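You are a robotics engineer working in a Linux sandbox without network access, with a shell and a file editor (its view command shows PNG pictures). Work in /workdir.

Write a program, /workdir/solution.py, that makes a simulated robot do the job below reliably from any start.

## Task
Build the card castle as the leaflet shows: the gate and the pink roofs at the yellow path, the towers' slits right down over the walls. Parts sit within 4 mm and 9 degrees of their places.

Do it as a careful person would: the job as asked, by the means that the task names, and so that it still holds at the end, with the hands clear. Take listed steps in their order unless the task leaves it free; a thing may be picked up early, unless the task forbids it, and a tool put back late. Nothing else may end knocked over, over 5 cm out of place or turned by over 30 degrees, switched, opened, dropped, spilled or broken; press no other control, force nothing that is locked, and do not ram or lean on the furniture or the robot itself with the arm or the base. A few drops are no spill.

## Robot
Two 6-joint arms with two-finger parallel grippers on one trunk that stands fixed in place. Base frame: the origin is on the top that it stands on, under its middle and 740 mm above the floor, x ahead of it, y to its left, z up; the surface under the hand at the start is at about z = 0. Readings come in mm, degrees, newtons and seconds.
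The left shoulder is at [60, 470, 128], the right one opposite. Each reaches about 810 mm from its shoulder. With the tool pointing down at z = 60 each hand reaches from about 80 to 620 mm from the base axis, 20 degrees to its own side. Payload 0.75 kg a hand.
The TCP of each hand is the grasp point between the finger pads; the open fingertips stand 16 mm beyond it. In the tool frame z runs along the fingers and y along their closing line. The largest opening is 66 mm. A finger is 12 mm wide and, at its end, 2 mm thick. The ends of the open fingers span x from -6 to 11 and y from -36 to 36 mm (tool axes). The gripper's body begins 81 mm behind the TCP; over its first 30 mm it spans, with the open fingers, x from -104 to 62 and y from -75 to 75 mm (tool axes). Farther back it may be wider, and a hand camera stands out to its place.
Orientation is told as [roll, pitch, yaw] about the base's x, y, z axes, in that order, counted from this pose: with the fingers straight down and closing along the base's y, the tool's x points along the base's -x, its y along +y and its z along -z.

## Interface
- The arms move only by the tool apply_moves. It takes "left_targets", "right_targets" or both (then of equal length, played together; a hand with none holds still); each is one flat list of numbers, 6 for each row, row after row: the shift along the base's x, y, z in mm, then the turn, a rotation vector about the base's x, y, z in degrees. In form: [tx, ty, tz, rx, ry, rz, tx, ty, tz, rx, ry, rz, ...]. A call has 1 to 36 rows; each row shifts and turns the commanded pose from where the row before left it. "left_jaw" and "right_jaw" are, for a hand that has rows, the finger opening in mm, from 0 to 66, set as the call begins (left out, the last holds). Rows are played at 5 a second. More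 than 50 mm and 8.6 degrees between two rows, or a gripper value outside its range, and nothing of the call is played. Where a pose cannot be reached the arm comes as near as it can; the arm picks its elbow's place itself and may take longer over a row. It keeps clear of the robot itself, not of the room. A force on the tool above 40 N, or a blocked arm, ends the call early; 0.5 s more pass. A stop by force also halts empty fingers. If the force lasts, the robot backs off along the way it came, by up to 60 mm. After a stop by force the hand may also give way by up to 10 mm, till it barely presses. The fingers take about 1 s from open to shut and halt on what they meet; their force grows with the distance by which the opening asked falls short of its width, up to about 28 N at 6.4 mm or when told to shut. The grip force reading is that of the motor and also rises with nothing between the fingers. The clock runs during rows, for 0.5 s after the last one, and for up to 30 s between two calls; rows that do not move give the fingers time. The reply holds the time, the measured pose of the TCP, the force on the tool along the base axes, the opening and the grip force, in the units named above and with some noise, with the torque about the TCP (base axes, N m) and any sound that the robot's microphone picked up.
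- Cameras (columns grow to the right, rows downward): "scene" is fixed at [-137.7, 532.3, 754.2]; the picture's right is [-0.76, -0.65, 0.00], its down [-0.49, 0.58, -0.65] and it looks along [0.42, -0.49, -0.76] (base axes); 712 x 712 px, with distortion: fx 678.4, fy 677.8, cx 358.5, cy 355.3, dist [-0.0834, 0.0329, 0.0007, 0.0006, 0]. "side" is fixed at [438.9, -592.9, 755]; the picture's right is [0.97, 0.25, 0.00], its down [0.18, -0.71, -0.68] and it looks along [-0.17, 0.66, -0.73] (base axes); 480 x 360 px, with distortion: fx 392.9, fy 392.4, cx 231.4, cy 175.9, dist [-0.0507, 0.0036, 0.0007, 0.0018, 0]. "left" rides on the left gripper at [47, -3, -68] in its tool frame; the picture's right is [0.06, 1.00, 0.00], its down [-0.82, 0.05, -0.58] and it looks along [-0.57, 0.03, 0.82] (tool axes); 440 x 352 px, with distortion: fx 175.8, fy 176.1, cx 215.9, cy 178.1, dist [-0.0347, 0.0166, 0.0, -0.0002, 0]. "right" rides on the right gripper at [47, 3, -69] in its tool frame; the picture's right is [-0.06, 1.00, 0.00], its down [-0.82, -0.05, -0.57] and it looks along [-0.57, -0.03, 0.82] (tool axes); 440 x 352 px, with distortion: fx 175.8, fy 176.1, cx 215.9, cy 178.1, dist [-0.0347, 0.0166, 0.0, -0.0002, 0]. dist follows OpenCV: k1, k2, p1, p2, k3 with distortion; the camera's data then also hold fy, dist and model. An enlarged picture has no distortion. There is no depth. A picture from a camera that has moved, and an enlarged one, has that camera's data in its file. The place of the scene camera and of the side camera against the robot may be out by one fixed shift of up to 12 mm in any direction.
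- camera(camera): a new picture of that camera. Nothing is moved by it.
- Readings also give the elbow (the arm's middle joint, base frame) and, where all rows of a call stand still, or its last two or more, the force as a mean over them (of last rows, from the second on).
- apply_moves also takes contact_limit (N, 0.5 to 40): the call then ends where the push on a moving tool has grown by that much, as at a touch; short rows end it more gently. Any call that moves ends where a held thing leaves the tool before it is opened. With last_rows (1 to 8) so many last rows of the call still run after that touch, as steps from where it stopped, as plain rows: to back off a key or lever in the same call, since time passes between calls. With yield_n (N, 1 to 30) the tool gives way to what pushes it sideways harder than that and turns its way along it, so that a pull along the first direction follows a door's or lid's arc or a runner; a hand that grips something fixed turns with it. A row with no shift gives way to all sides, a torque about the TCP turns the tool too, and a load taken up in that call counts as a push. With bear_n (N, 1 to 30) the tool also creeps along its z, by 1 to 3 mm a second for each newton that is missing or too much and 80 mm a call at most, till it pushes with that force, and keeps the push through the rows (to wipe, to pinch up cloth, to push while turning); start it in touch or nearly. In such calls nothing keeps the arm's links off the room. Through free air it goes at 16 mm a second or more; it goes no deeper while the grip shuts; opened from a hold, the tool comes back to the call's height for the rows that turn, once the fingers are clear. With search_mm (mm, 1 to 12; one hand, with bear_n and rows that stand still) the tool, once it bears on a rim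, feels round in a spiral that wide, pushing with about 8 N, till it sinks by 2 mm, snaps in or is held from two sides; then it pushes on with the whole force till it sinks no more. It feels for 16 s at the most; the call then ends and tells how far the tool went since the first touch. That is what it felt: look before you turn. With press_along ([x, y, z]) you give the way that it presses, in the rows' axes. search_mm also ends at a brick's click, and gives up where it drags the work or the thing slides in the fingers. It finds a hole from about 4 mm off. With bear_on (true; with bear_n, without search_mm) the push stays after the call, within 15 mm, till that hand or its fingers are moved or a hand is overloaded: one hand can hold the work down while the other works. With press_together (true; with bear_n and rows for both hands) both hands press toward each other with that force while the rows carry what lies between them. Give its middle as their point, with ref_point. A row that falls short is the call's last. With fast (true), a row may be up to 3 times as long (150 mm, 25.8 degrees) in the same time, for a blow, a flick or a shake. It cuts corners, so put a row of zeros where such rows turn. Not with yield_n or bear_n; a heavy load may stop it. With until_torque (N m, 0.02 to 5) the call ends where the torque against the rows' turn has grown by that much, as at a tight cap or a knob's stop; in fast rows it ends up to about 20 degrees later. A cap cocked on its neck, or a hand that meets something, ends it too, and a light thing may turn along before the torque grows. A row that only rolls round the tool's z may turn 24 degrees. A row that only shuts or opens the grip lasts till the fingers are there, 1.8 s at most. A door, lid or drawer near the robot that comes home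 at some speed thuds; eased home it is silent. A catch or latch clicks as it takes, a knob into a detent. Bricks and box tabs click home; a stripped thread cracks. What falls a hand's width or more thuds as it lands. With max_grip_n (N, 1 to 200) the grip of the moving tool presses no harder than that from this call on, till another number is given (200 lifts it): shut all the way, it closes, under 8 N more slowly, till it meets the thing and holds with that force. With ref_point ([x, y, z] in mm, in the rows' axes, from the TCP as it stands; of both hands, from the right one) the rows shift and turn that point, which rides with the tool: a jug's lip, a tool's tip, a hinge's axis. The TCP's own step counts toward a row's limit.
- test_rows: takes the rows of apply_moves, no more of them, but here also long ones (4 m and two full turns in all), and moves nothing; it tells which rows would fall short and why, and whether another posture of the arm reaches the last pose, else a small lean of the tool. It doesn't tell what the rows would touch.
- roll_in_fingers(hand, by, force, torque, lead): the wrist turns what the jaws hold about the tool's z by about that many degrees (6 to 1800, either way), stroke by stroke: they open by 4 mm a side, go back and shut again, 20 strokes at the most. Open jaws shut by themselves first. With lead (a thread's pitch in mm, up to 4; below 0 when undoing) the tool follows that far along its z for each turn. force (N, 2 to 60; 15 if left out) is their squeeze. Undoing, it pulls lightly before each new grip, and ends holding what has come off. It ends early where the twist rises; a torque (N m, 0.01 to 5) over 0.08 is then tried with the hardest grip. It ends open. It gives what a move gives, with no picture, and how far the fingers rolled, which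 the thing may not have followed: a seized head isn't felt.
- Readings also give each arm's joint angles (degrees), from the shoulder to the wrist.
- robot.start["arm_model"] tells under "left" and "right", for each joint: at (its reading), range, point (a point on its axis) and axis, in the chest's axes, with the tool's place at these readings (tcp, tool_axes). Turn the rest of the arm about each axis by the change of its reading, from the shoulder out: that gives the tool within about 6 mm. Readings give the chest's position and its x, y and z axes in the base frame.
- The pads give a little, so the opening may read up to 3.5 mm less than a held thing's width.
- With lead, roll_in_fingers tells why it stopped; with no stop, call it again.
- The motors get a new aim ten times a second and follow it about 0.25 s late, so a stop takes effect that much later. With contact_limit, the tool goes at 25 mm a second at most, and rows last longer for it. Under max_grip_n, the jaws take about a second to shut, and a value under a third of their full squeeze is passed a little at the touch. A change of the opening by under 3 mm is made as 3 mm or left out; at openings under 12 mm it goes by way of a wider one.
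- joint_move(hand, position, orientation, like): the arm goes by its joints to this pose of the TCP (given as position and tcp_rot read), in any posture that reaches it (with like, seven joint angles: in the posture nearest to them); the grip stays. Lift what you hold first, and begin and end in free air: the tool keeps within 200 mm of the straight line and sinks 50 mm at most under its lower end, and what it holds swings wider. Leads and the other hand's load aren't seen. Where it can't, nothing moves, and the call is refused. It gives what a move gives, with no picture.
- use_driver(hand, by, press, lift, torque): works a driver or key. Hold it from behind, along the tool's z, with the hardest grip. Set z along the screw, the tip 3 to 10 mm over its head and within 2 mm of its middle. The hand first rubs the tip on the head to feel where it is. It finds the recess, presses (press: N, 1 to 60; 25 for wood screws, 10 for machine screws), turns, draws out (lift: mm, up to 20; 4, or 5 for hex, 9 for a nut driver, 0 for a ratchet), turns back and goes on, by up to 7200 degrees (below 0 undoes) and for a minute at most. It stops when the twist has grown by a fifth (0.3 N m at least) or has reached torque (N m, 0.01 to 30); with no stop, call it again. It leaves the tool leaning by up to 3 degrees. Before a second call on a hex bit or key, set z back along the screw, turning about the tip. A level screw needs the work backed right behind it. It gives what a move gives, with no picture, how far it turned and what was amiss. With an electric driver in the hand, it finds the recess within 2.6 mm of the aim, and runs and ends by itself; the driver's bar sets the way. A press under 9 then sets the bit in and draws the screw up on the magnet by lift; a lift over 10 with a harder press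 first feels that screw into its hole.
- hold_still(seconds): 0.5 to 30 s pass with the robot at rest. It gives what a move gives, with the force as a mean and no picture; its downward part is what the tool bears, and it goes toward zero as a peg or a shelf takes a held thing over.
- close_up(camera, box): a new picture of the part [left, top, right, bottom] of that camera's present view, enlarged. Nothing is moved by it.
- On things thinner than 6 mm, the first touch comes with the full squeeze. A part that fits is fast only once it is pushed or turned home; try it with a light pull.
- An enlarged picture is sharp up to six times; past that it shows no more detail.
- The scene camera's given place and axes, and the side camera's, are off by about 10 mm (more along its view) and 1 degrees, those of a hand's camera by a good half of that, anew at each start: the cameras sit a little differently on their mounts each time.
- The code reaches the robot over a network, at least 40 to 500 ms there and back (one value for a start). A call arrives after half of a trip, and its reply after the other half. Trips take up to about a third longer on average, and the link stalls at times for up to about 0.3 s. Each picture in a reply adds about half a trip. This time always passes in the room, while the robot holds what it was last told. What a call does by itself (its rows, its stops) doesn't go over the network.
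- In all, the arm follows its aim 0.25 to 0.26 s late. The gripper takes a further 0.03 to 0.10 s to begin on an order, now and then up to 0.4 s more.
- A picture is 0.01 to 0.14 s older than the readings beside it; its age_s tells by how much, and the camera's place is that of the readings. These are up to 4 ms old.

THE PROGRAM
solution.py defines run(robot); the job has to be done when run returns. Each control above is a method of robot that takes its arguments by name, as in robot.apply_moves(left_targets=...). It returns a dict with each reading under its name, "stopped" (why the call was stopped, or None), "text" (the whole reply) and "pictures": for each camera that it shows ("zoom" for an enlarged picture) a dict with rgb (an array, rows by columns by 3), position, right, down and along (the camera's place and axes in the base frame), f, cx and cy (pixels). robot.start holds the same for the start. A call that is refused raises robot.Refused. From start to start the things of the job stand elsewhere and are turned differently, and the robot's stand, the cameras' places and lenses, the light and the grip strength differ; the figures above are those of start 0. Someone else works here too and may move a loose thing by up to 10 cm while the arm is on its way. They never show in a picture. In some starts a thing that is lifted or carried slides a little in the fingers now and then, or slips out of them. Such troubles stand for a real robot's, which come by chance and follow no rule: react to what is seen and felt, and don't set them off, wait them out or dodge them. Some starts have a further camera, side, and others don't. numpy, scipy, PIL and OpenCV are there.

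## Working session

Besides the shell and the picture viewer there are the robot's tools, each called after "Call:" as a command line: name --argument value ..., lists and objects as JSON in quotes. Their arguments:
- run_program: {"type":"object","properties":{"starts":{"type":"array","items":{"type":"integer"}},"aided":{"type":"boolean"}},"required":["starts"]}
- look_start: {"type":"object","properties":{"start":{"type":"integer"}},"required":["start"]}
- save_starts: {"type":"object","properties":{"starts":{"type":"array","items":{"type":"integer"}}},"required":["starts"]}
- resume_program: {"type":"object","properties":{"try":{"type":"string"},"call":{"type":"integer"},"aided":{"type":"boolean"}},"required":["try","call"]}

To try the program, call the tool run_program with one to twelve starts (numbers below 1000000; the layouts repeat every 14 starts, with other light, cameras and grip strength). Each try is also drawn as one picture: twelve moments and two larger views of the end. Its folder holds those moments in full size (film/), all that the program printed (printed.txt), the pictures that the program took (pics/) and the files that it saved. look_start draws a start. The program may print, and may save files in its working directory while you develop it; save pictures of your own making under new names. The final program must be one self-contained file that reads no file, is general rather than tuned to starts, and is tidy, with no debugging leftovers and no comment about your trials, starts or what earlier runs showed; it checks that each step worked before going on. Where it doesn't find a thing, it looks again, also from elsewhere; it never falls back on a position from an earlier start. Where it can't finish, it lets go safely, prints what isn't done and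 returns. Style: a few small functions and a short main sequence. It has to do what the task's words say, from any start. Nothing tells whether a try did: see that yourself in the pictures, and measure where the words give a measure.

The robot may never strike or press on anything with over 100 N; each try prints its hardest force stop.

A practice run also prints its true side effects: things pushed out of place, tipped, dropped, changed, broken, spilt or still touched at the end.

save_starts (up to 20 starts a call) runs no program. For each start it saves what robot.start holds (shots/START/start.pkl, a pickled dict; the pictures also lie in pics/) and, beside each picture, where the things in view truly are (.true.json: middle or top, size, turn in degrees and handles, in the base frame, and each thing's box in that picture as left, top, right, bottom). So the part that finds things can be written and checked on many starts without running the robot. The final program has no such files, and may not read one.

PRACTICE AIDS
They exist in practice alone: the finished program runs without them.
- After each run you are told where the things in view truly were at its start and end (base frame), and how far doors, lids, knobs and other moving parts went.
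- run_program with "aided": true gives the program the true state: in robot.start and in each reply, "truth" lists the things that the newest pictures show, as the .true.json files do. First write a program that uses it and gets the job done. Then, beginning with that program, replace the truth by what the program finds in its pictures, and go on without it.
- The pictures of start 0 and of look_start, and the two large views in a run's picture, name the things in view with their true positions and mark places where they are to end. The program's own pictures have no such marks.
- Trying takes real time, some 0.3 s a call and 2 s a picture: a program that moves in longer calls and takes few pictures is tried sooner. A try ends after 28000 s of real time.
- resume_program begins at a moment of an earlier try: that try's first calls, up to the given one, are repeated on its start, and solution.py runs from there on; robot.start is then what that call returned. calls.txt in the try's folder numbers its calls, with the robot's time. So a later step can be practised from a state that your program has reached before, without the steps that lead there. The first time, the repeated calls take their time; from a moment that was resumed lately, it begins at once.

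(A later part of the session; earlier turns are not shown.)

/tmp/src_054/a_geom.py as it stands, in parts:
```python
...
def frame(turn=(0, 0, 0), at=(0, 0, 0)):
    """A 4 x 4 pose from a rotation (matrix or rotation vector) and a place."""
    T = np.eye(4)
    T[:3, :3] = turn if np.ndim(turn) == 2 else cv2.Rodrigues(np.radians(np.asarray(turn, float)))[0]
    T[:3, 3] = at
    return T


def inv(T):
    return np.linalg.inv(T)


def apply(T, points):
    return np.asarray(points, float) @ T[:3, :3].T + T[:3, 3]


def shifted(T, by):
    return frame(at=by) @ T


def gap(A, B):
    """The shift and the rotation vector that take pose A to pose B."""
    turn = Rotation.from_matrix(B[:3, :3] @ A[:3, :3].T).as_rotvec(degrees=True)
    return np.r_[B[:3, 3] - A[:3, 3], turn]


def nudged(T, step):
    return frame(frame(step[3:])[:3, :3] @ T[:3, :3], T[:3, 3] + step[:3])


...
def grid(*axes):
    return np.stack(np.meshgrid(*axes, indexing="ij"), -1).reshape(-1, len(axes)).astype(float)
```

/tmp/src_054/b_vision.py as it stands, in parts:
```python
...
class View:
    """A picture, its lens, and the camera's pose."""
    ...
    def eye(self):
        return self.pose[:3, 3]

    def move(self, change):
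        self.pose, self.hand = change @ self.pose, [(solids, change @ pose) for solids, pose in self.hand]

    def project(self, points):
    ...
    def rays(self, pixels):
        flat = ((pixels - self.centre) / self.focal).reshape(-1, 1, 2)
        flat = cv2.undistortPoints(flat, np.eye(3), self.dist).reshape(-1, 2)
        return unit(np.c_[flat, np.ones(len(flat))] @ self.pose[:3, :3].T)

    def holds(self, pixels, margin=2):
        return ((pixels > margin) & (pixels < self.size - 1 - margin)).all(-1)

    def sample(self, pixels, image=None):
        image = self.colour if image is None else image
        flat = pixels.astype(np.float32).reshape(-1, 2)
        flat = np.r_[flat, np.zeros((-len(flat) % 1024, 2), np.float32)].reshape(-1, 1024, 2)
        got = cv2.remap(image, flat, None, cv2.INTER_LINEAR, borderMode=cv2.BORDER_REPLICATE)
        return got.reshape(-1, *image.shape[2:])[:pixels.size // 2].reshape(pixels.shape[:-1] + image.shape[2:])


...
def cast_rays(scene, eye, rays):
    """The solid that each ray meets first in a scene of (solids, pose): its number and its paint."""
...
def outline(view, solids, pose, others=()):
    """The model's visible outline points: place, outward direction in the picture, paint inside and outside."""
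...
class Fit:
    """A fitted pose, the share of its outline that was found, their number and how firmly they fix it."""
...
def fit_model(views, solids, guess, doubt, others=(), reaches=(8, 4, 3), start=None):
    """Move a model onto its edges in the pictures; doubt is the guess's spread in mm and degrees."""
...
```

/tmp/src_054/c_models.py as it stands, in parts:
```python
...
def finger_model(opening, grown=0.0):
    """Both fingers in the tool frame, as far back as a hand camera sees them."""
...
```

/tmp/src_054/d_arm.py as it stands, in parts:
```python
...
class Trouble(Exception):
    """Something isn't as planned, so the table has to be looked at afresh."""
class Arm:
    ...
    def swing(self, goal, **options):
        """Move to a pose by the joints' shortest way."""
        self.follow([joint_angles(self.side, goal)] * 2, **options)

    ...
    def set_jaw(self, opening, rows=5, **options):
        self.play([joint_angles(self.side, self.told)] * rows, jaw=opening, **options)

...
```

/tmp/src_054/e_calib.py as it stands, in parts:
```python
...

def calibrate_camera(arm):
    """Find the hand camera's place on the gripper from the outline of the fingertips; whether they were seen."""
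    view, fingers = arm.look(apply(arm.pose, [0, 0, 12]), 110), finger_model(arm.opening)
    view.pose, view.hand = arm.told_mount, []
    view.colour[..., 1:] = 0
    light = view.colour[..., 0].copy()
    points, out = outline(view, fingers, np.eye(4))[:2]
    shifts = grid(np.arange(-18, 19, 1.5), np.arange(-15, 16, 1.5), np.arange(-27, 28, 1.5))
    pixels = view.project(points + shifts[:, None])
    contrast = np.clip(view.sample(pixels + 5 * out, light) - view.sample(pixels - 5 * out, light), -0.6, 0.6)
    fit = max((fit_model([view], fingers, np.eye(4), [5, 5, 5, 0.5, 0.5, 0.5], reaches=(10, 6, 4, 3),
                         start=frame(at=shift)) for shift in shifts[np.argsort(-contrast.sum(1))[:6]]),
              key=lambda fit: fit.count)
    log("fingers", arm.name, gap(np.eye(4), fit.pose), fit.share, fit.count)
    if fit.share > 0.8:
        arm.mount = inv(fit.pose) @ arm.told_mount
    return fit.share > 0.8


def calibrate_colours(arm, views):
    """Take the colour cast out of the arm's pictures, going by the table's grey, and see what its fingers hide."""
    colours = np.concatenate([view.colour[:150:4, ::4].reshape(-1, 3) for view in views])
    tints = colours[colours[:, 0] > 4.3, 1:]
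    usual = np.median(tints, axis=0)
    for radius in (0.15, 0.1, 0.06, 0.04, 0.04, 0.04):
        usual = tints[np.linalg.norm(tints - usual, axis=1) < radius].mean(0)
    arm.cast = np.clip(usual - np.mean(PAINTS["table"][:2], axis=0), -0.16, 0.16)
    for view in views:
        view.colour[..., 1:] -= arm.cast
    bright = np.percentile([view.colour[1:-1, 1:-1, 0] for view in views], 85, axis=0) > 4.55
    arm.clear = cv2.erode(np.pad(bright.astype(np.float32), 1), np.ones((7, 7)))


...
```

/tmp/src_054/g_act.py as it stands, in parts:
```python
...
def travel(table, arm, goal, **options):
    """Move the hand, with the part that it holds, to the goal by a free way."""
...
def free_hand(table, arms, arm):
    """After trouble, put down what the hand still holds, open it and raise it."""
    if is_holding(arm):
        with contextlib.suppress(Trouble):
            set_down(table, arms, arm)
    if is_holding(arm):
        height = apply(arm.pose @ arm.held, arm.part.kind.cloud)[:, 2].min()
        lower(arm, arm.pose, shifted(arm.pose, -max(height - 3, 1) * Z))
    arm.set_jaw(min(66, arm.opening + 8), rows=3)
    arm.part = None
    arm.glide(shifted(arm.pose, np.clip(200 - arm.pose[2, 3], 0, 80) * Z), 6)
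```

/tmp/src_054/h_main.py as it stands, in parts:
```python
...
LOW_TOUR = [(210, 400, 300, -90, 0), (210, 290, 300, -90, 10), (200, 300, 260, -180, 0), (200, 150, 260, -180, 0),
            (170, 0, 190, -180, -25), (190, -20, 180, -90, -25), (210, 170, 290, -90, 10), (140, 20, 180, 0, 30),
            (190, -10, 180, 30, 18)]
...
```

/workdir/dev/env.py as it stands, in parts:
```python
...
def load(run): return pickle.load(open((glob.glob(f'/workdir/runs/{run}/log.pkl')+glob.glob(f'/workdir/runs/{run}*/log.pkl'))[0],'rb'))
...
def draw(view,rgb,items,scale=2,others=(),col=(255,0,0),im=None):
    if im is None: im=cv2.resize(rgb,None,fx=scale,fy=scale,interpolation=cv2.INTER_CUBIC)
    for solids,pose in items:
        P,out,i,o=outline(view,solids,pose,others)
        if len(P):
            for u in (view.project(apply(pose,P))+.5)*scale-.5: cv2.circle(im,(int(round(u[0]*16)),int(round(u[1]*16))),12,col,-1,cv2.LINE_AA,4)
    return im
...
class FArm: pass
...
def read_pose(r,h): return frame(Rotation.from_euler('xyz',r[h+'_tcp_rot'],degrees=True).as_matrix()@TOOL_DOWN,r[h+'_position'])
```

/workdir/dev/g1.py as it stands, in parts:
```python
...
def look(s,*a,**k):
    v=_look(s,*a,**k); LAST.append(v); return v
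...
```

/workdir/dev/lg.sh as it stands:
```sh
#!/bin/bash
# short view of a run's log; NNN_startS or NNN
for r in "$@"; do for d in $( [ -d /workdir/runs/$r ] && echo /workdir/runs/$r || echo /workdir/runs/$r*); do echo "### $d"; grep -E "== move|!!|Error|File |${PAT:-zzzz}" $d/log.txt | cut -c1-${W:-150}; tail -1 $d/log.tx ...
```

```bash
cd /workdir && cat > dev/g3.py <<'EOF'
exec(open('/workdir/dev/env.py').read())
D=pickle.load(open('/tmp/fingers.pkl','rb'))
seen=set(); E=[]
for o in D:
    key=(o['run'].split('_')[1],o['h'],o['k'])
    if key not in seen: seen.add(key); E.append(o)
def prep(o):
    v=View(o['pic']); v.pose,v.hand=o['mount'],[]; v.colour[...,1:]=0; return v,finger_model(o['opening'])
def score(v,fingers,pose,light):
    P,out=outline(v,fingers,pose)[:2]; px=v.project(apply(pose,P))
    return np.clip(v.sample(px+2.5*out,light)-v.sample(px-2.5*out,light),-.6,.6).mean(), (v.sample(px+3*out,light)>4.5).mean()
def old(o,floor=None,reaches=(10,6,4,3)):
    view,fingers=prep(o); raw=view.colour[...,0].copy()
    if floor: view.colour[...,0]=np.maximum(raw,floor)
    light=view.colour[...,0].copy()
    points,out=outline(view,fingers,np.eye(4))[:2]
    shifts=grid(np.arange(-18,19,1.5),np.arange(-15,16,1.5),np.arange(-27,28,1.5))
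    pixels=view.project(points+shifts[:,None])
    contrast=np.clip(view.sample(pixels+5*out,light)-view.sample(pixels-5*out,light),-.6,.6)
    fits=[fit_model([view],fingers,np.eye(4),[5,5,5,.5,.5,.5],reaches=reaches,start=frame(at=s)) for s in shifts[np.argsort(-contrast.sum(1))[:6]]]
    f=max(fits,key=lambda f:f.count)
    return f,score(view,fingers,f.pose,np.maximum(raw,4.05))
if __name__=='__main__' and sys.argv[0].endswith('g3.py'):
    part=int(sys.argv[1])
    for i,o in enumerate(E):
        if i%2!=part: continue
        a,sa=old(o); b,sb=old(o,4.05)
        print(i,o['run'],o['h'],o['k'],'%.2f %.2f %.2f | %.2f %.2f %.2f | %.2f'%(a.share,*sa,b.share,*sb,np.linalg.norm(gap(a.pose,b.pose)[:3])),gap(np.eye(4),b.pose),flush=True)
EOF
export OMP_NUM_THREADS=1; (python3 dev/g3.py 0 > /tmp/g0.txt & python3 dev/g3.py 1 > /tmp/g1.txt; wait); cat /tmp/g0.txt /tmp/g1.txt > /tmp/g.txt; wc -l /tmp/g.txt; awk '$13>0.4 || $5<0.93 || $9<0.9 || $11<0.9' /tmp/g.txt | cut -c1-130
```

```text
149 /tmp/g.txt
0 031_start10 left 7 0.95 0.50 0.76 | 0.89 0.50 0.76 | 0.18 [-3.73  4.12 -2.66 -0.25 -0.25  0.51]
4 031_start12 left 7 0.98 0.54 0.87 | 0.94 0.54 0.87 | 0.07 [ 0.26  0.93 -4.46  0.22 -0.09  0.13]
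12 032_start0 left 7 0.92 0.53 0.89 | 0.89 0.53 0.89 | 0.03 [-10.07  -0.69   3.83   0.12   0.05   0.05]
16 032_start13 left 7 0.97 0.53 0.82 | 0.94 0.53 0.82 | 0.10 [ 2.61  1.12 -8.67  0.31  0.07  0.15]
22 034_start17 left 7 0.98 0.55 0.87 | 0.94 0.55 0.87 | 0.08 [-5.93 -3.41  5.32 -0.06  0.14  0.56]
32 039_start25 left 7 0.97 0.49 0.75 | 0.88 0.49 0.76 | 0.26 [-0.95  0.89  1.76 -0.09  0.29  0.28]
40 043_start18 left 7 0.99 0.54 0.87 | 0.95 0.54 0.87 | 0.25 [ 0.69 -1.77  4.86  0.04 -0.05  0.02]
42 043_start20 left 7 0.95 0.54 0.90 | 0.92 0.54 0.89 | 0.05 [-1.39  4.45 -6.22 -0.02  0.3  -0.06]
48 046_start102 left 7 0.96 0.54 0.86 | 0.92 0.54 0.88 | 0.05 [ 1.51  1.64 -4.27 -0.01 -0.16  0.21]
50 046_start103 left 7 1.00 0.56 0.88 | 0.98 0.56 0.89 | 0.11 [-2.92 -2.44  4.57  0.37 -0.04 -0.11]
52 046_start104 left 7 0.95 0.52 0.81 | 0.94 0.52 0.82 | 0.07 [10.37  3.51 -7.42  0.02  0.24  0.05]
60 046_start110 left 7 0.99 0.55 0.88 | 0.95 0.55 0.88 | 0.12 [ 0.89  1.89 -3.13  0.11 -0.35  0.49]
62 047_start112 left 7 0.97 0.51 0.83 | 0.87 0.51 0.83 | 0.08 [ 2.36  2.68  3.94 -0.18  0.35  0.1 ]
68 047_start117 left 7 0.99 0.55 0.86 | 0.96 0.55 0.86 | 0.11 [ 0.86  2.54 -0.85 -0.14  0.12  0.32]
70 047_start119 left 7 0.98 0.55 0.89 | 0.94 0.55 0.88 | 0.18 [-11.85  -3.14   9.66   0.41  -0.36  -0.35]
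76 047_start125 left 7 0.99 0.53 0.83 | 0.94 0.54 0.83 | 0.19 [ 1.13  7.27 -2.73  0.24  0.25 -0.09]
78 048_start127 left 7 0.99 0.54 0.85 | 0.95 0.54 0.86 | 0.18 [-2.61  2.45  1.85  0.51  0.34 -0.73]
86 048_start131 left 7 0.94 0.51 0.80 | 0.90 0.51 0.80 | 0.12 [-4.27 -1.85 -7.55 -0.2  -0.08  0.6 ]
88 048_start132 left 7 0.98 0.55 0.87 | 0.97 0.55 0.87 | 0.02 [-6.64 -0.29  8.11  0.22 -0.15  0.19]
102 050_start139 left 7 0.96 0.55 0.88 | 0.95 0.55 0.88 | 0.06 [ 5.83 -0.91 -7.21 -0.09  0.1   0.51]
104 050_start140 left 7 0.96 0.51 0.81 | 0.87 0.51 0.81 | 0.09 [  5.01   2.35 -11.84   0.24   0.09  -0.22]
108 050_start142 left 7 0.98 0.56 0.89 | 0.97 0.56 0.89 | 0.21 [-4.36 -2.83  8.76  0.02  0.05 -0.03]
116 050_start146 left 7 0.95 0.53 0.83 | 0.92 0.53 0.83 | 0.13 [ 2.98 -3.14  2.67  0.59  0.1  -0.29]
120 050_start150 left 7 0.40 0.43 0.84 | 0.40 0.43 0.84 | 0.00 [-4.28 -1.4  -0.38 -0.01  0.02  0.03]
5 031_start12 right 49 0.99 0.53 0.80 | 0.95 0.53 0.81 | 0.18 [-4.17 -5.12  5.46 -0.17  0.07  0.03]
37 040_start21 right 49 0.99 0.53 0.85 | 0.91 0.53 0.86 | 0.16 [ 0.75 -0.84  0.25 -0.34  0.15 -0.06]
47 046_start101 right 49 1.00 0.56 0.88 | 0.99 0.56 0.88 | 0.09 [ 3.36 -0.    2.6  -0.19 -0.31  0.11]
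61 046_start110 right 49 1.00 0.55 0.88 | 0.97 0.55 0.87 | 0.15 [ 1.19  1.7   4.69 -0.16 -0.25  0.27]
75 047_start124 right 49 0.96 0.54 0.88 | 0.94 0.54 0.88 | 0.05 [ 2.61 -7.19 -9.95 -0.1   0.13  0.22]
121 050_start150 left 9 0.86 0.56 0.95 | 0.86 0.56 0.95 | 0.01 [-5.19 -0.51  2.15 -0.13 -0.    0.39]
129 053_start154 left 7 0.91 0.46 0.72 | 0.80 0.45 0.72 | 0.12 [  1.45   0.52 -11.21   0.09  -0.16   0.4 ]
131 053_start155 left 7 0.98 0.55 0.83 | 0.98 0.55 0.83 | 0.19 [-1.14 -2.69 -0.74 -0.09 -0.34  0.55]
135 053_start157 left 7 0.97 0.53 0.83 | 0.94 0.53 0.83 | 0.11 [ 2.74  3.41 -2.62  0.01  0.38  0.15]
137 053_start158 left 7 0.98 0.56 0.88 | 0.96 0.56 0.87 | 0.07 [ 1.43  1.19  2.36  0.35 -0.04 -0.11]
139 053_start165 left 7 0.98 0.54 0.83 | 0.95 0.54 0.84 | 0.21 [-2.31  3.6  -1.46 -0.1   0.34  0.08]
143 053_start172 left 7 0.94 0.54 0.87 | 0.91 0.54 0.87 | 0.02 [ 1.34  3.75 -7.36  0.36 -0.08 -0.05]
147 057_start220 left 7 0.86 0.46 0.68 | 0.85 0.46 0.69 | 0.54 [-3.79  1.11  4.39  0.21 -0.02 -0.72]
```

```bash
cd /workdir && cat > dev/g4.py <<'EOF'
exec(open('/workdir/dev/g3.py').read())
ims=[]
for i in eval(sys.argv[1]):
    o=E[i]; f,s=old(o); v,fingers=prep(o)
    rgb=(255*(o['pic']['rgb']/255.)**.6).astype(np.uint8)
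    ims.append(draw(v,rgb,[(fingers,f.pose)],1.2))
PL.grid(ims,2,'/tmp/a.png')
EOF
python3 dev/g4.py "[147,120,121,129]"
```

```text
(no output)
```

View /tmp/a.png

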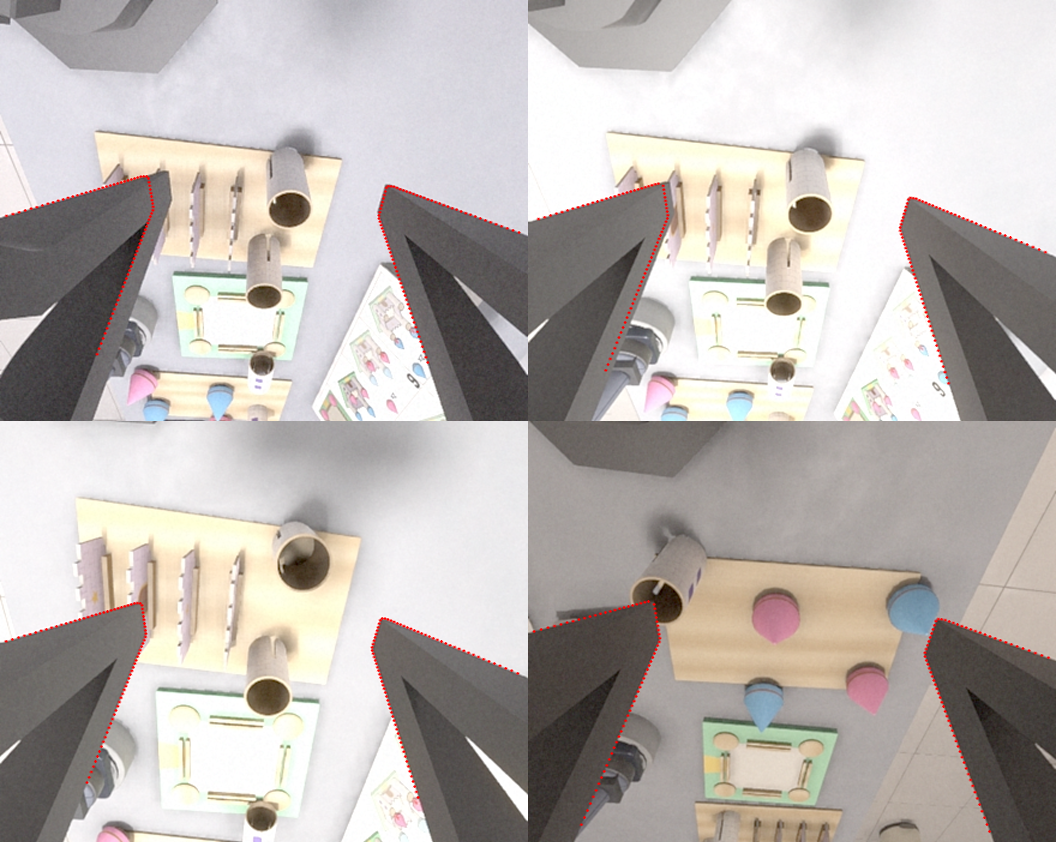

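```bash
cd /workdir && cat > dev/g5.py <<'EOF'
exec(open('/workdir/dev/g3.py').read())
for i in eval(sys.argv[1]):
  for floor in (0,4.05):
    view,fingers=prep(E[i]); raw=view.colour[...,0].copy()
    view.colour[...,0]=light=np.maximum(raw,floor)
    points,out=outline(view,fingers,np.eye(4))[:2]
    shifts=grid(np.arange(-18,19,1.5),np.arange(-15,16,1.5),np.arange(-27,28,1.5))
    pixels=view.project(points+shifts[:,None])
    c=np.clip(view.sample(pixels+5*out,light)-view.sample(pixels-5*out,light),-.6,.6).mean(1)
    print(i,floor,np.percentile(raw[250:,:60],[5,25,50,75]))
    for n in range(5):
        k=c.argmax(); s=shifts[k]
        f=fit_model([view],fingers,np.eye(4),[5,5,5,.5,.5,.5],reaches=(10,6,4,3),start=frame(at=s))
        print('  ',s,'%.2f'%c[k],gap(np.eye(4),f.pose),'%.2f'%f.share,f.count,np.array(score(view,fingers,f.pose,np.maximum(raw,4.05))))
        c[np.linalg.norm(shifts-s,axis=1)<4]=-1
EOF
python3 dev/g5.py "[147,120]"
```

```text
147 0 [3.47 3.55 3.62 3.96]
   [-7.5  4.5 16.5] 0.58 [-3.63  0.95  3.89  0.21 -0.05 -0.78] 0.86 133 [0.46 0.68]
   [-6.  3. 12.] 0.58 [-3.63  0.95  3.89  0.21 -0.05 -0.78] 0.86 133 [0.46 0.68]
   [-4.5  1.5  6. ] 0.54 [-3.63  0.95  3.89  0.21 -0.05 -0.78] 0.86 133 [0.46 0.68]
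   [-3.   1.5  1.5] 0.51 [-3.63  0.95  3.89  0.21 -0.05 -0.78] 0.86 133 [0.46 0.68]
   [-3.  6.  3.] 0.50 [-2.25  6.17  3.54  0.03  0.04 -0.01] 0.63 97 [0.3  0.67]
147 4.05 [3.47 3.55 3.62 3.96]
   [-7.5  4.5 16.5] 0.58 [-3.79  1.11  4.39  0.21 -0.02 -0.72] 0.85 131 [0.46 0.69]
   [-6.  3. 12.] 0.58 [-3.79  1.1   4.39  0.21 -0.02 -0.72] 0.85 131 [0.46 0.69]
   [-6.   3.   7.5] 0.53 [-3.79  1.1   4.39  0.21 -0.02 -0.72] 0.85 131 [0.46 0.69]
   [-3.   1.5  3. ] 0.46 [-3.79  1.11  4.39  0.21 -0.02 -0.72] 0.85 131 [0.46 0.69]
   [-9.   4.5 21. ] 0.44 [-3.79  1.11  4.39  0.21 -0.02 -0.72] 0.85 131 [0.46 0.69]
120 0 [3.81 3.86 3.9  4.22]
   [-4.5 -1.5  1.5] 0.54 [-4.28 -1.4  -0.39 -0.01  0.02  0.03] 0.40 60 [0.43 0.84]
   [-1.5 -3.  -7.5] 0.53 [-3.12 -4.09 -6.33 -0.07 -0.03  0.03] 0.44 64 [0.23 0.49]
   [-6.  0.  6.] 0.51 [-4.29 -1.4  -0.38 -0.01  0.02  0.03] 0.40 60 [0.43 0.84]
   [-4.5 -1.5 -3. ] 0.51 [-4.29 -1.4  -0.39 -0.01  0.02  0.03] 0.40 60 [0.43 0.84]
   [  1.5  -1.5 -15. ] 0.46 [ 4.34 -0.73 -0.77 -0.05  0.    0.02] 0.30 44 [0.11 0.49]
120 4.05 [3.81 3.86 3.9  4.22]
   [-4.5 -1.5  1.5] 0.54 [-4.28 -1.4  -0.38 -0.01  0.02  0.03] 0.40 60 [0.43 0.84]
   [-6.  0.  6.] 0.51 [-4.29 -1.4  -0.38 -0.01  0.02  0.03] 0.40 60 [0.43 0.84]
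   [-4.5 -1.5 -3. ] 0.51 [-4.29 -1.4  -0.38 -0.01  0.02  0.03] 0.40 60 [0.43 0.84]
   [-1.5 -3.  -7.5] 0.49 [-3.2  -4.03 -6.11 -0.13 -0.06  0.06] 0.44 64 [0.23 0.49]
   [-9.   1.5 12. ] 0.44 [-4.28 -1.4  -0.39 -0.01  0.02  0.03] 0.40 60 [0.43 0.84]
```

```bash
cd /workdir && python3 - <<'EOF'
exec(open('/tmp/p.py').read())
import re
f='/workdir/src/e_calib.py'; s=open(f).read()
a=s.index('def calibrate_camera'); b=s.index('def calibrate_colours')
s=s[:a]+'''def calibrate_camera(arm, views):
    """Find the hand camera's place on the gripper from the fingertips' outline in pictures with other backgrounds."""
    fingers = finger_model(arm.opening)
    shifts, contrast = grid(np.arange(-24, 25, 1.5), np.arange(-18, 19, 1.5), np.arange(-33, 34, 1.5)), 0
    for view in views:
        view.pose, view.hand = arm.told_mount, []
        light = view.colour[..., 0] - np.percentile(view.colour[..., 0], 20) + 3.9  # so the fingers count as black
        view.colour = np.dstack([light, 0 * light, 0 * light]).astype(np.float32)
        points, out = outline(view, fingers, np.eye(4))[:2]
        pixels = view.project(points + shifts[:, None])
        within, beyond = (view.sample(pixels + side * out, np.maximum(view.colour[..., 0], 3.9)) for side in (-4, 4))
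        contrast = contrast + np.clip(beyond - within, -0.6, 0.6).mean(1)
    fit = max((fit_model(views, fingers, frame(at=shift), [5, 5, 5, 0.5, 0.5, 0.5], reaches=(6, 4, 3, 3))
               for shift in shifts[np.argsort(-contrast)[:4]]), key=Fit.merit)
    log("fingers", arm.name, gap(np.eye(4), fit.pose), fit.share, fit.count)
    if fit.share < 0.75:
        raise Trouble("the fingertips aren't seen")
    arm.mount = inv(fit.pose) @ arm.told_mount


'''+s[b:]
open(f,'w').write(s)
EOF
grep -n "def get_bearings" -B12 -A22 src/h_main.py
cat > dev/g6.py <<'EOF'
exec(open('/workdir/dev/g3.py').read())
O={int(l.split()[0]):np.array(l[l.index('[')+1:l.index(']')].split(),float) for l in open('/tmp/g.txt')}
for i,o in enumerate(E):
    if i%2!=int(sys.argv[1]): continue
    A=FArm(); A.opening,A.told_mount,A.name=o['opening'],o['mount'],o['h']; r=[]
    log=lambda *a:r.extend(a)
    v=View(o['pic']); t=time.time()
    try: calibrate_camera(A,[v])
    except Trouble: pass
    tip=lambda g:apply(nudged(np.eye(4),g),[3,0,16])
    print(i,o['run'],o['h'],'%.2f %d %.2f %.1f'%(r[3],r[4],np.linalg.norm(tip(r[2])-tip(O[i])),time.time()-t),r[2],flush=True)
EOF
export OMP_NUM_THREADS=1; (python3 dev/g6.py 0 > /tmp/h0.txt & python3 dev/g6.py 1 > /tmp/h1.txt; wait); cat /tmp/h0.txt /tmp/h1.txt > /tmp/h.txt; wc -l /tmp/h.txt; awk '$4<0.93 || $6>0.45' /tmp/h.txt | cut -c1-130; awk '{s+=$4;d+=$6;t+=$7}END{print s/NR,d/NR,t/NR}' /tmp/h.txt
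```

```text
15-
16-
17-def tour(arm, stances, jitter=np.zeros(5)):
18-    views = []
19-    for stance in stances:
20-        with contextlib.suppress(Trouble):
21-            arm.swing(arm.stance(*stance + jitter))
22-        views.append(arm.look())
23-    arm.swing(arm.stance(*REST))
24-    return views
25-
26-
27:def get_bearings(table, arms):
28-    """Calibrate cameras and arms on the base; the pictures taken for that."""
29-    views = []
30-    for arm in arms:
31-        x, y, z = arm.pose[:3, 3]
32-        arm.glide(shifted(arm.pose, [min(x, 330) - x, 0, max(0, 280 - z) * (abs(y) > 200)]), 40)
33-        arm.swing(arm.stance(*REST), jaw=66)
34-    for arm in arms:
35-        for stance in LOW_TOUR[:4]:
36-            arm.swing(arm.stance(*stance))
37-            if calibrate_camera(arm):
38-                break
39-        own = tour(arm, LOW_TOUR) + tour(arm, HIGH_TOUR)
40-        calibrate_colours(arm, own)
41-        views += own
42-    table.base = calibrate_arms(arms, views)
43-    return views
44-
45-
46-def look_again(table, arms):
47-    """New pictures of the whole table, from stances a little off the earlier ones."""
48-    inspect(table, arms)
49-    for arm in arms:
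149 /tmp/h.txt
12 032_start0 left 0.92 146 0.01 1.3 [-10.08  -0.69   3.83   0.12   0.05   0.04]
120 050_start150 left 0.97 150 2.92 2.0 [-5.22 -0.44  2.2  -0.06  0.01  0.49]
129 053_start154 left 0.91 123 0.16 2.0 [  1.49   0.53 -11.36   0.12  -0.12   0.41]
147 057_start220 left 0.99 161 9.83 2.4 [-6.78  4.02 13.27  0.13  0.    0.4 ]
0.983691 0.161678 1.92752
```

```bash
cd /workdir && python3 - <<'EOF'
exec(open('/tmp/p.py').read())
def sub2(f,a,b):
    f='/workdir/src/'+f; s=open(f).read(); assert s.count(a)==1,(f,a); open(f,'w').write(s.replace(a,b))
sub2('h_main.py','''        for stance in LOW_TOUR[:4]:
            arm.swing(arm.stance(*stance))
            if calibrate_camera(arm):
                break
''','''        tips = []
        for stance in LOW_TOUR[:3]:
            arm.swing(arm.stance(*stance))
            tips.append(arm.look(apply(arm.pose, [0, 0, 12]), 110))
        calibrate_camera(arm, tips)
''')
sub2('g_act.py','''    arm.set_jaw(min(66, arm.opening + 8), rows=3)
''','''    if arm.holds and arm.opening < arm.holds.opening - 3:  # opened wider, the fingers would jam between merlons
        arm.set_jaw(min(arm.holds.opening, arm.opening + 8))
''')
EOF
grep -n "def grip" -A24 src/g_act.py; grep -n "\.holds\b" src/*.py | grep "arm.holds" | cut -c1-140; cat > /tmp/cov.py <<'EOF'
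exec(open('/workdir/dev/g3.py').read())
O={int(l.split()[0]):np.array(l[l.index('[')+1:l.index(']')].split(),float) for l in open('/tmp/h.txt')}
c=[]
for i,o in enumerate(E):
    v,f=prep(o); px=grid(np.arange(0,440,8),np.arange(0,351,8))
    c.append((cast_rays([(f,nudged(np.eye(4),O[i]))],v.eye,v.rays(px))[0]>=0).mean())
print(np.percentile(c,[0,5,50,95,100]))
EOF
python3 /tmp/cov.py; grep -n "TROUBLE\|== move\|found wall\|study wall\|study gate\|doors\|castle\|base \[" runs/057_start220/log.txt | sed -n 12,60p | cut -c1-130
```

```text
167:def grip(table, move):
168-    """Come down over the part and shut the fingers on it."""
169-    arm, part, grasp, grazing = move.arm, move.part, move.grasp, move.manner == "grazing"
170-    travel(table, arm, shifted(part.pose @ grasp, 55 * Z))
171-    spot(table, arm, part)
172-    arm.glide(shifted(part.pose @ grasp, 12 * Z), 8)
173-    settle(arm, inv(grasp), shifted(part.pose, 12 * Z), 1.5)
174-    spot(table, arm, part)
175-    settle(arm, inv(grasp), shifted(part.pose, 10 * Z), 1.5)
176-    if lower(arm, shifted(part.pose @ grasp, 10 * Z), shifted(part.pose @ grasp, -2 * grazing * Z)) > 3 + 3 * grazing:
177-        raise Trouble("the fingers met something")
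178-    arm.set_jaw(0, rows=8, max_grip_n=GRIP)
179-    for _ in range(3 * grazing):
180-        if arm.opening > move.holds.width + 1:  # the fingertips stick to the ground
181-            arm.glide(shifted(arm.pose, Z), 0.2)
182-    log("gripped", arm.opening, arm.grip, gap(arm.pose, part.pose @ grasp))
183-    arm.part, arm.held, arm.holds, part.place = part, inv(arm.pose) @ part.pose, move.holds, None
184-
185-
186-def pick(table, move):
187-    """Take the part and lift it."""
188-    grip(table, move)
189-    move.arm.glide(shifted(move.arm.pose, 18 * Z), 3)
190-    move.arm.glide(shifted(move.arm.pose, 30 * Z), 8)
191-    check_hold(table, move.arm)
src/f_plan.py:307:             + crowding(obstacles, poses, hand_balls(arm.holds.opening - 4), kind is WALL)
src/g_act.py:183:    arm.part, arm.held, arm.holds, part.place = part, inv(arm.pose) @ part.pose, move.holds, None
src/g_act.py:212:    return arm.part is not None and abs(arm.opening - arm.holds.width + 1) < 5
src/g_act.py:306:    arm.glide(shifted(arm.pose, 1.5 * Z), 0.45, jaw=arm.holds.opening)
src/g_act.py:401:    if arm.holds and arm.opening < arm.holds.opening - 3:  # opened wider, the fingers would jam between merlons
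src/g_act.py:402:        arm.set_jaw(min(arm.holds.opening, arm.opening + 8))
[0.15 0.18 0.21 0.24 0.26]
72:  333 base [-2.96 -3.37 -0.69 -0.03  0.01 -0.65] 0.84 501 #33
73:  333 base [-0.09 -0.19 -0.16 -0.01  0.04 -0.02] 0.84 500 #34
74:  333 base [1.95 4.23 1.29 0.45 0.11 0.62] 0.85 567 #35
96:  376   found wall [178. 208.  40.] 3 0 0.51 136
125:  439 study wall [ 41. 215.  44.] [ 4.09 -5.49  5.66 -2.42 -1.93  1.19] 0.59 #36 #37 #38
126:  450 study gate [ 86. 208.  44.] [-2.45 -2.27 -0.24  0.44  0.72 -1.53] 0.57 #39 #40 #41
127:  461 study wall [180. 205.  45.] [ 2.4  -3.49  5.26 -0.29 -0.49 -0.89] 0.42 #42 #43 #44
209:  634 !! TROUBLE not all parts are seen 253 
210:  644 base [-3.36 -2.85 -1.04  0.01 -0.04 -0.61] 0.76 509 #48
211:  644 base [-0.1  -0.22 -0.18 -0.02  0.04 -0.02] 0.77 509 #49
212:  644 base [2.05 3.88 1.51 0.56 0.11 0.62] 0.76 513 #50
229:  683   found wall [180. 207.  37.] 1 0 0.53 69
259:  744 study wall [ 42. 212.  45.] [-0.93 -1.19  1.11  1.99  3.13 -2.66] 0.63 #51 #52 #53
260:  755 study gate [ 85. 208.  44.] [-1.07  0.28 -0.4   0.9   0.18 -1.15] 0.54 #54 #55 #56
261:  766 study wall [179. 203.  45.] [-1.29 -4.26  7.42 -0.5  -0.25 -0.15] 0.59 #57 #58 #59
295:  838 !! TROUBLE not all parts are seen 331 
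296:  847 base [-3.35 -2.97 -0.73 -0.04 -0.03 -0.59] 0.77 511 #63
297:  847 base [-0.1  -0.19 -0.16 -0.02  0.03 -0.02] 0.77 508 #64
298:  847 base [2.11 4.06 1.17 0.44 0.11 0.63] 0.84 565 #65
345:  949 study gate [ 86. 208.  44.] [ 0.12 -0.33  0.25 -0.21  0.17  0.23] 0.56 #66 #67 #68
352:  974 == move gate [ 86. 208.  44.] 0 [116.  -8.  12.] left 1.45 -40.0 401
358:  993 base [-0.3  -1.37  0.01 -0.    0.    0.15] 0.16 38 #76
359: 1000 base [-3.72  0.91  0.58 -0.01  0.03 -0.14] 0.43 72 #77
360: 1000 !! TROUBLE the castle isn't where it was 419 
362: 1018 base [-3.51 -3.1  -0.33 -0.23 -0.02 -0.62] 0.72 428 #79
363: 1018 base [-0.18 -0.36 -0.3  -0.06  0.06 -0.05] 0.74 442 #80
364: 1018 base [2.5  4.06 1.41 0.66 0.07 0.61] 0.61 405 #81
458: 1227 study wall [ 42. 212.  45.] [-0.2   0.31 -0.51  0.36  0.13  0.34] 0.62 #82 #83 #84
461: 1248 study wall [180. 201.  46.] [ 2.82 -2.4   1.06 -0.65 -2.78  0.34] 0.42 #88 #89 #90
470: 1265   found wall [178. 200.  40.] 1 0 0.55 354
526: 1377 study wall [179. 202.  45.] [0.61 2.41 5.69 0.55 0.38 1.81] 0.58 #91 #92 #93
529: 1388 doors [(0.04588925838470459), (0.04216337203979492), (-0.08570599555969238)]
531: 1388 !! TROUBLE no gate can be taken 512 
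532: 1392 base [-3.61 -3.08 -1.07 -0.08 -0.07 -0.71] 0.82 493 #97
533: 1392 base [-0.14 -0.3  -0.26 -0.04  0.05 -0.03] 0.82 484 #98
534: 1392 base [2.13 4.49 1.4  0.57 0.03 0.59] 0.85 572 #99
660: 1613   found wall [136. 209.  56.] 161 0 0.64 99
663: 1627 study wall [135. 203.  55.] [-2.12 -4.65 -0.53 -3.22 -1.41  2.52] 0.12 #100 #101 #102
666: 1636 doors [(0.06388700008392334), (0.03881382942199707), (-0.1435718536376953)]
668: 1636 !! TROUBLE no gate can be taken 577 
```

```bash
cd /workdir && python3 - <<'EOF'
def sub2(f,a,b):
    f='/workdir/src/'+f; s=open(f).read(); assert s.count(a)==1,(f,a); open(f,'w').write(s.replace(a,b))
sub2('e_calib.py','view.colour[..., 0], 20) + 3.9','view.colour[..., 0], 12) + 3.8')
sub2('g_act.py','''move.manner == "grazing"
    travel(table, arm, shifted(part.pose @ grasp, 55 * Z))''','''move.manner == "grazing"
    arm.holds = move.holds
    travel(table, arm, shifted(part.pose @ grasp, 55 * Z))''')
sub2('g_act.py','arm.part, arm.held, arm.holds, part.place = part, inv(arm.pose) @ part.pose, move.holds, None','arm.part, arm.held, part.place = part, inv(arm.pose) @ part.pose, None')
EOF
export OMP_NUM_THREADS=1; (python3 dev/g6.py 0 > /tmp/h0.txt & python3 dev/g6.py 1 > /tmp/h1.txt; wait); cat /tmp/h0.txt /tmp/h1.txt > /tmp/h.txt; wc -l /tmp/h.txt; awk '$4<0.93 || $6>0.45' /tmp/h.txt | cut -c1-130; awk '{s+=$4;d+=$6;t+=$7}END{print s/NR,d/NR,t/NR}' /tmp/h.txt; dev/mk.sh dev/x6.py
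```

```text
149 /tmp/h.txt
12 032_start0 left 0.92 146 0.01 2.0 [-10.08  -0.69   3.83   0.12   0.05   0.04]
120 050_start150 left 0.97 150 2.92 1.9 [-5.22 -0.44  2.2  -0.06  0.02  0.49]
147 057_start220 left 0.99 161 9.84 2.0 [-6.78  4.02 13.27  0.11  0.    0.39]
0.98443 0.16094 2.08591
2065 solution.py
```

Call:
run_program --starts '[220,215]' --aided false

```text
start 220: the program ran to its end; ended at 1185 s after 768 calls; force stops 0; side effects: none; picture: runs/058_start220/film.png
truly, at the start (base frame, mm): castle base middle [184.0, -7.0, 10.0], turned -91.0 degrees; gate wall middle [87.0, 215.0, 38.0], turned -94.0 degrees; slit tower middle [236.0, 273.0, 54.0], turned 144.0 degrees; pink tower roof middle [0.0, -174.0, 36.0], turned -8.0 degrees; castle wall middle [132.0, 211.0, 38.0], turned -94.0 degrees; slit tower middle [217.0, 152.0, 54.0], turned -13.0 degrees; pink tower roof middle [145.0, -345.0, 39.0], turned -26.0 degrees; castle wall middle [177.0, 208.0, 38.0], turned -94.0 degrees; slit tower middle [224.0, -122.0, 31.0], turned 7.0 degrees; blue tower roof middle [14.0, -282.0, 39.0], turned 0.0 degrees; castle wall middle [42.0, 218.0, 38.0], turned -94.0 degrees; slit tower middle [226.0, -305.0, 54.0], turned -118.0 degrees; blue tower roof middle [148.0, -222.0, 39.0], turned 85.0 degrees; tower board middle [144.0, -264.0, 3.0], turned -95.0 degrees; castle leaflet middle [461.0, -93.0, 133.0], turned -96.0 degrees; wall board middle [157.0, 210.0, 10.0], turned -94.0 degrees
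truly, at the end (base frame, mm): castle base middle [184.0, -7.0, 10.0], turned -91.0 degrees; gate wall middle [119.0, -5.0, 44.0], turned -91.0 degrees; slit tower middle [250.0, 56.0, 60.0], turned 177.0 degrees; pink tower roof middle [121.0, 59.0, 130.0], turned -28.0 degrees; castle wall middle [186.0, 58.0, 44.0], turned -1.0 degrees; slit tower middle [121.0, 60.0, 60.0], turned -92.0 degrees; pink tower roof middle [118.0, -70.0, 130.0], turned -49.0 degrees; castle wall middle [249.0, -9.0, 44.0], turned -91.0 degrees; slit tower middle [117.0, -70.0, 60.0], turned -2.0 degrees; blue tower roof middle [250.0, 56.0, 130.0], turned -80.0 degrees; castle wall middle [183.0, -71.0, 44.0], turned -2.0 degrees; slit tower middle [247.0, -73.0, 60.0], turned 88.0 degrees; blue tower roof middle [248.0, -73.0, 130.0], turned 56.0 degrees; castle leaflet middle [461.0, -93.0, 133.0], turned -96.0 degrees; tower board middle [144.0, -264.0, 3.0], turned -95.0 degrees; wall board middle [157.0, 210.0, 10.0], turned -94.0 degrees
The castle is built.

start 215: the program ran to its end; ended at 1620 s after 1024 calls; force stops 0; side effects: none; picture: runs/058_start215/film.png
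truly, at the start (base frame, mm): castle base middle [166.0, 21.0, 10.0], turned -87.0 degrees; gate wall middle [54.0, 255.0, 38.0], turned -85.0 degrees; slit tower middle [189.0, 336.0, 54.0], turned 81.0 degrees; pink tower roof middle [13.0, -168.0, 39.0], turned 106.0 degrees; castle wall middle [99.0, 259.0, 38.0], turned -85.0 degrees; slit tower middle [195.0, 246.0, 54.0], turned 18.0 degrees; pink tower roof middle [136.0, -308.0, 36.0], turned 5.0 degrees; castle wall middle [144.0, 263.0, 38.0], turned -85.0 degrees; slit tower middle [320.0, -85.0, 22.0], turned 100.0 degrees; blue tower roof middle [-8.0, -290.0, 39.0], turned 96.0 degrees; castle wall middle [10.0, 251.0, 38.0], turned -85.0 degrees; slit tower middle [217.0, -368.0, 22.0], turned 3.0 degrees; blue tower roof middle [125.0, -167.0, 39.0], turned 90.0 degrees; tower board middle [125.0, -210.0, 3.0], turned -90.0 degrees; castle leaflet middle [470.0, -91.0, 133.0], turned -85.0 degrees; coin chute middle [330.0, -645.0, 46.0], turned 180.0 degrees
truly, at the end (base frame, mm): castle base middle [166.0, 21.0, 10.0], turned -87.0 degrees; gate wall middle [101.0, 17.0, 44.0], turned -87.0 degrees; slit tower middle [228.0, 89.0, 60.0], turned -178.0 degrees; pink tower roof middle [99.0, 82.0, 130.0], turned 77.0 degrees; castle wall middle [231.0, 24.0, 44.0], turned -87.0 degrees; slit tower middle [235.0, -40.0, 60.0], turned 93.0 degrees; pink tower roof middle [106.0, -47.0, 130.0], turned -82.0 degrees; castle wall middle [162.0, 86.0, 44.0], turned 3.0 degrees; slit tower middle [98.0, 82.0, 60.0], turned -85.0 degrees; blue tower roof middle [228.0, 89.0, 130.0], turned 18.0 degrees; castle wall middle [170.0, -44.0, 44.0], turned 3.0 degrees; slit tower middle [105.0, -47.0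, 60.0], turned 3.0 degrees; blue tower roof middle [235.0, -40.0, 130.0], turned 88.0 degrees; castle leaflet middle [470.0, -91.0, 133.0], turned -85.0 degrees; wall board middle [124.0, 261.0, 10.0], turned -85.0 degrees; tower board middle [125.0, -210.0, 3.0], turned -90.0 degrees
Looking again: the tower sits badly in the fingers.
Looking again: a pink roof isn't where it was.
The castle is built.
```

```bash
cd /workdir; grep -h "fingers \(left\|right\)\|calibration" runs/058*/log.txt | cut -c1-150; W=120 dev/lg.sh 058_start215; n=$(grep -n "sits badly" runs/058_start215/log.txt | head -1 | cut -d: -f1); sed -n "$((n-14)),$((n+4))p" runs/058_start215/log.txt | cut -c1-130
```

```text
   14 fingers left [ 3.05 -4.38 -3.29 -0.    0.1   0.32] 0.79 342
   51 fingers right [ 1.26  0.4   0.89 -0.6   0.03 -0.39] 0.85 382
   89 calibration 38 32 [ 0.5  0.4 -0.  -0.1  0.5 -0.5  0.4  0.4 -0.4  0.1 -0.2 -0.   0.3 -0.1 -0.1  0.9 -1.3 -0.4  0.   0.4 -0.  -0.1 -0.  -0.   2.3 
   14 fingers left [-6.76  4.08 13.25  0.26  0.01  0.5 ] 0.87 423
   51 fingers right [-8.04 -4.12  7.71  0.15 -0.26  0.01] 0.86 422
   88 calibration 38 19 [  0.   -0.    0.6  -2.2  -1.8   0.7  -0.1   0.1  -0.2   0.   -0.2   0.   -0.1  -0.3   0.8  -1.6   1.1  -3.7  -0.    0.2  -0.1
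### /workdir/runs/058_start215
  210 == move gate [ 53. 255.  39.] 0 [101.  19.  12.] left 1.55 -35.0 140
  246 == move wall [ 98. 260.  39.] 2 [231.  26.  12.] left 0.02 -20.0 180
  270 == move wall [142. 264.  37.] 3 [162.  86.  12.] left 2.94 -20.0 220
  292 == move wall [  7. 251.  41.] 1 [170. -43.  13.] left 4.17 -40.0 259
  321 == move tower [188. 337.  54.] 7 [227.  90.  12.] left 0.01 -20.0 298
  458 == move tower [194. 246.  53.] 6 [235. -39.  12.] left 0.11 -25.0 387
  522 == move tower [ 221. -367.   23.] 4 [97. 82. 13.] right 6.34 -55.0 449
  637 !! TROUBLE the tower sits badly in the fingers 550 
  701 == move tower [ 331. -378.   49.] 5 [107. -46.  13.] right 0.86 -35.0 620
  754 == move tower [321. -81.  23.] None [ 380. -407.   22.] right 20.04 -105.0 680
  788 == move tower [ 363. -449.   23.] None [ 300. -396.    0.] right 10.7 -75.0 714
  816 == move tower [ 299. -392.   48.] 4 [97. 82. 13.] right 2.42 -40.0 749
  882 == move blue roof [ 127. -165.   40.] 10 [236. -38. 100.] right 0.04 -25.0 812
  907 == move blue roof [  -4. -290.   40.] 11 [228.  91.  99.] right 2.01 -45.0 852
  941 == move pink roof [ 140. -305.   38.] 9 [106. -46. 101.] right 2.09 -30.0 891
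  970 == move pink roof [  16. -167.   40.] 8 [ 98.  83. 100.] right 3.45 -45.0 931
  972 !! TROUBLE a pink roof isn't where it was 933 
 1015 == move pink roof [  39. -206.   40.] 8 [100.  85.  99.] right 2.95 -45.0 986
 1056    built gate 0 [ 0.1   0.08 -0.07 -0.16  0.16 -0.06] None
  615 refit tower [-0.03 -0.32 -0.84  0.64  0.75 -1.48] 0.77 [93] #342
  615   insert 3 [-1.55 -1.23 -5.61 -1.51 -0.78  1.68] 7
  618 base [0. 0. 0. 0. 0. 0.] 0.0 0 #343
  618 refit tower [ 0.04 -0.51 -0.82  0.21  0.51 -1.66] 0.77 [64] #344
  618   insert 3 [ 0.63 -2.31 -4.91 -1.08 -0.18  1.86] 9
  621 base [ 0.35  0.17  0.02  0.    0.   -0.05] 1.0 2 #345
  621 refit tower [ 0.1  -0.71 -1.26  0.94  1.04 -1.14] 0.58 [82] #346
  621   insert 3 [ 0.26  0.01 -5.31 -1.58 -1.22  1.41] 6
  624 base [0. 0. 0. 0. 0. 0.] 0.0 0 #347
  625 refit tower [ 0.19 -1.01 -1.11  0.2   0.62 -1.45] 0.85 [91] #348
  625   insert 3 [-0.27 -1.87 -5.31 -0.71 -0.69  1.48] 6
  637 refit tower [-0.   -0.33 -1.    0.77  0.85 -2.15] 0.75 [154] #349
  637 slits 143.35 101.53 0 1 0
  637 refit tower [ 0.01  0.02 -0.01  0.01  0.   -0.08] 0.75 [156] #350
  637 !! TROUBLE the tower sits badly in the fingers 550 
  654 refit tower [ 0.13 -0.1  -0.05 -0.16 -0.13 -0.11] 0.87 [182] #351
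  654 slits 156.52 113.07 0 1 0
  655 refit tower [ 0.01 -0.01 -0.   -0.01 -0.01 -0.  ] 0.87 [183] #352
  662 base [ 0.24 -2.43  0.91 -0.    0.1   0.01] 0.76 251 #353
```

```bash
cd /workdir && cat > dev/g7.py <<'EOF'
exec(open('/workdir/dev/env.py').read())
for run in sys.argv[1:]:
    d=load(run); st=d['start']; ims=[]
    for h in ('left','right'):
        A=FArm(); A.name=h; A.told_mount=inv(read_pose(st,h))@View(st['pictures'][h]).pose; n=0; prev=None
        for k,(nm,kw,r) in enumerate(d['rec'][:110]):
            if nm=='apply_moves': prev=r
            if nm=='close_up' and kw['camera']==h and n<3:
                n+=1; A.opening=prev[h+'_gripper_width']; p=r['pictures']['zoom']; print(A.opening,kw['box'],round(p['cx'],1),round(p['cy'],1),end=' ')
                v=View(p)
                try: calibrate_camera(A,[v])
                except Trouble: pass
                v.pose=A.mount; ims.append(draw(v,p['rgb'],[(finger_model(A.opening),np.eye(4))],.9))
    PL.grid(ims,3,'/tmp/a.png')
EOF
OMP_NUM_THREADS=1 python3 dev/g7.py 058_start220 058_start215
```

```text
66.0 [83, 59, 346, 269] 222.1 198.9 fingers left [-6.78  4.01 13.3   0.09  0.02  0.38] 0.99 162
66.0 [83, 59, 346, 269] 222.1 198.9 fingers left [-6.77  4.02 13.24  0.11  0.01  0.4 ] 0.99 162
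66.0 [83, 59, 346, 269] 222.1 198.9 fingers left [-10.22   6.4   19.7   -0.03   0.01   0.03] 0.33 54
66.0 [87, 58, 346, 266] 218.7 202.4 fingers right [-8.02 -4.14  7.67  0.11 -0.21 -0.03] 1.0 163
66.0 [87, 58, 346, 266] 218.7 202.4 fingers right [-8.03 -4.13  7.72  0.11 -0.21 -0.  ] 1.0 163
66.0 [87, 58, 346, 266] 218.7 202.4 fingers right [-9.5  -5.22 10.38  0.06  0.02 -0.02] 0.42 68
66.0 [86, 60, 344, 267] 221.3 200.1 fingers left [ 3.04 -4.42 -3.28 -0.05  0.09  0.27] 0.92 132
66.0 [86, 60, 344, 267] 221.3 200.1 fingers left [ 3.05 -4.4  -3.29 -0.01  0.09  0.3 ] 0.97 138
66.0 [86, 60, 344, 267] 221.3 200.1 fingers left [-14.45   7.41  28.06  -0.11   0.05   0.07] 0.32 51
66.0 [88, 60, 347, 267] 217.0 200.1 fingers right [ 1.26  0.48  0.88 -0.38  0.01 -0.27] 0.98 145
66.0 [88, 60, 347, 267] 217.0 200.1 fingers right [ 1.26  0.48  0.88 -0.38  0.   -0.27] 0.99 146
66.0 [88, 60, 347, 267] 217.0 200.1 fingers right [-7.26 -5.56 16.59 -0.11 -0.11 -0.01] 0.34 55
```

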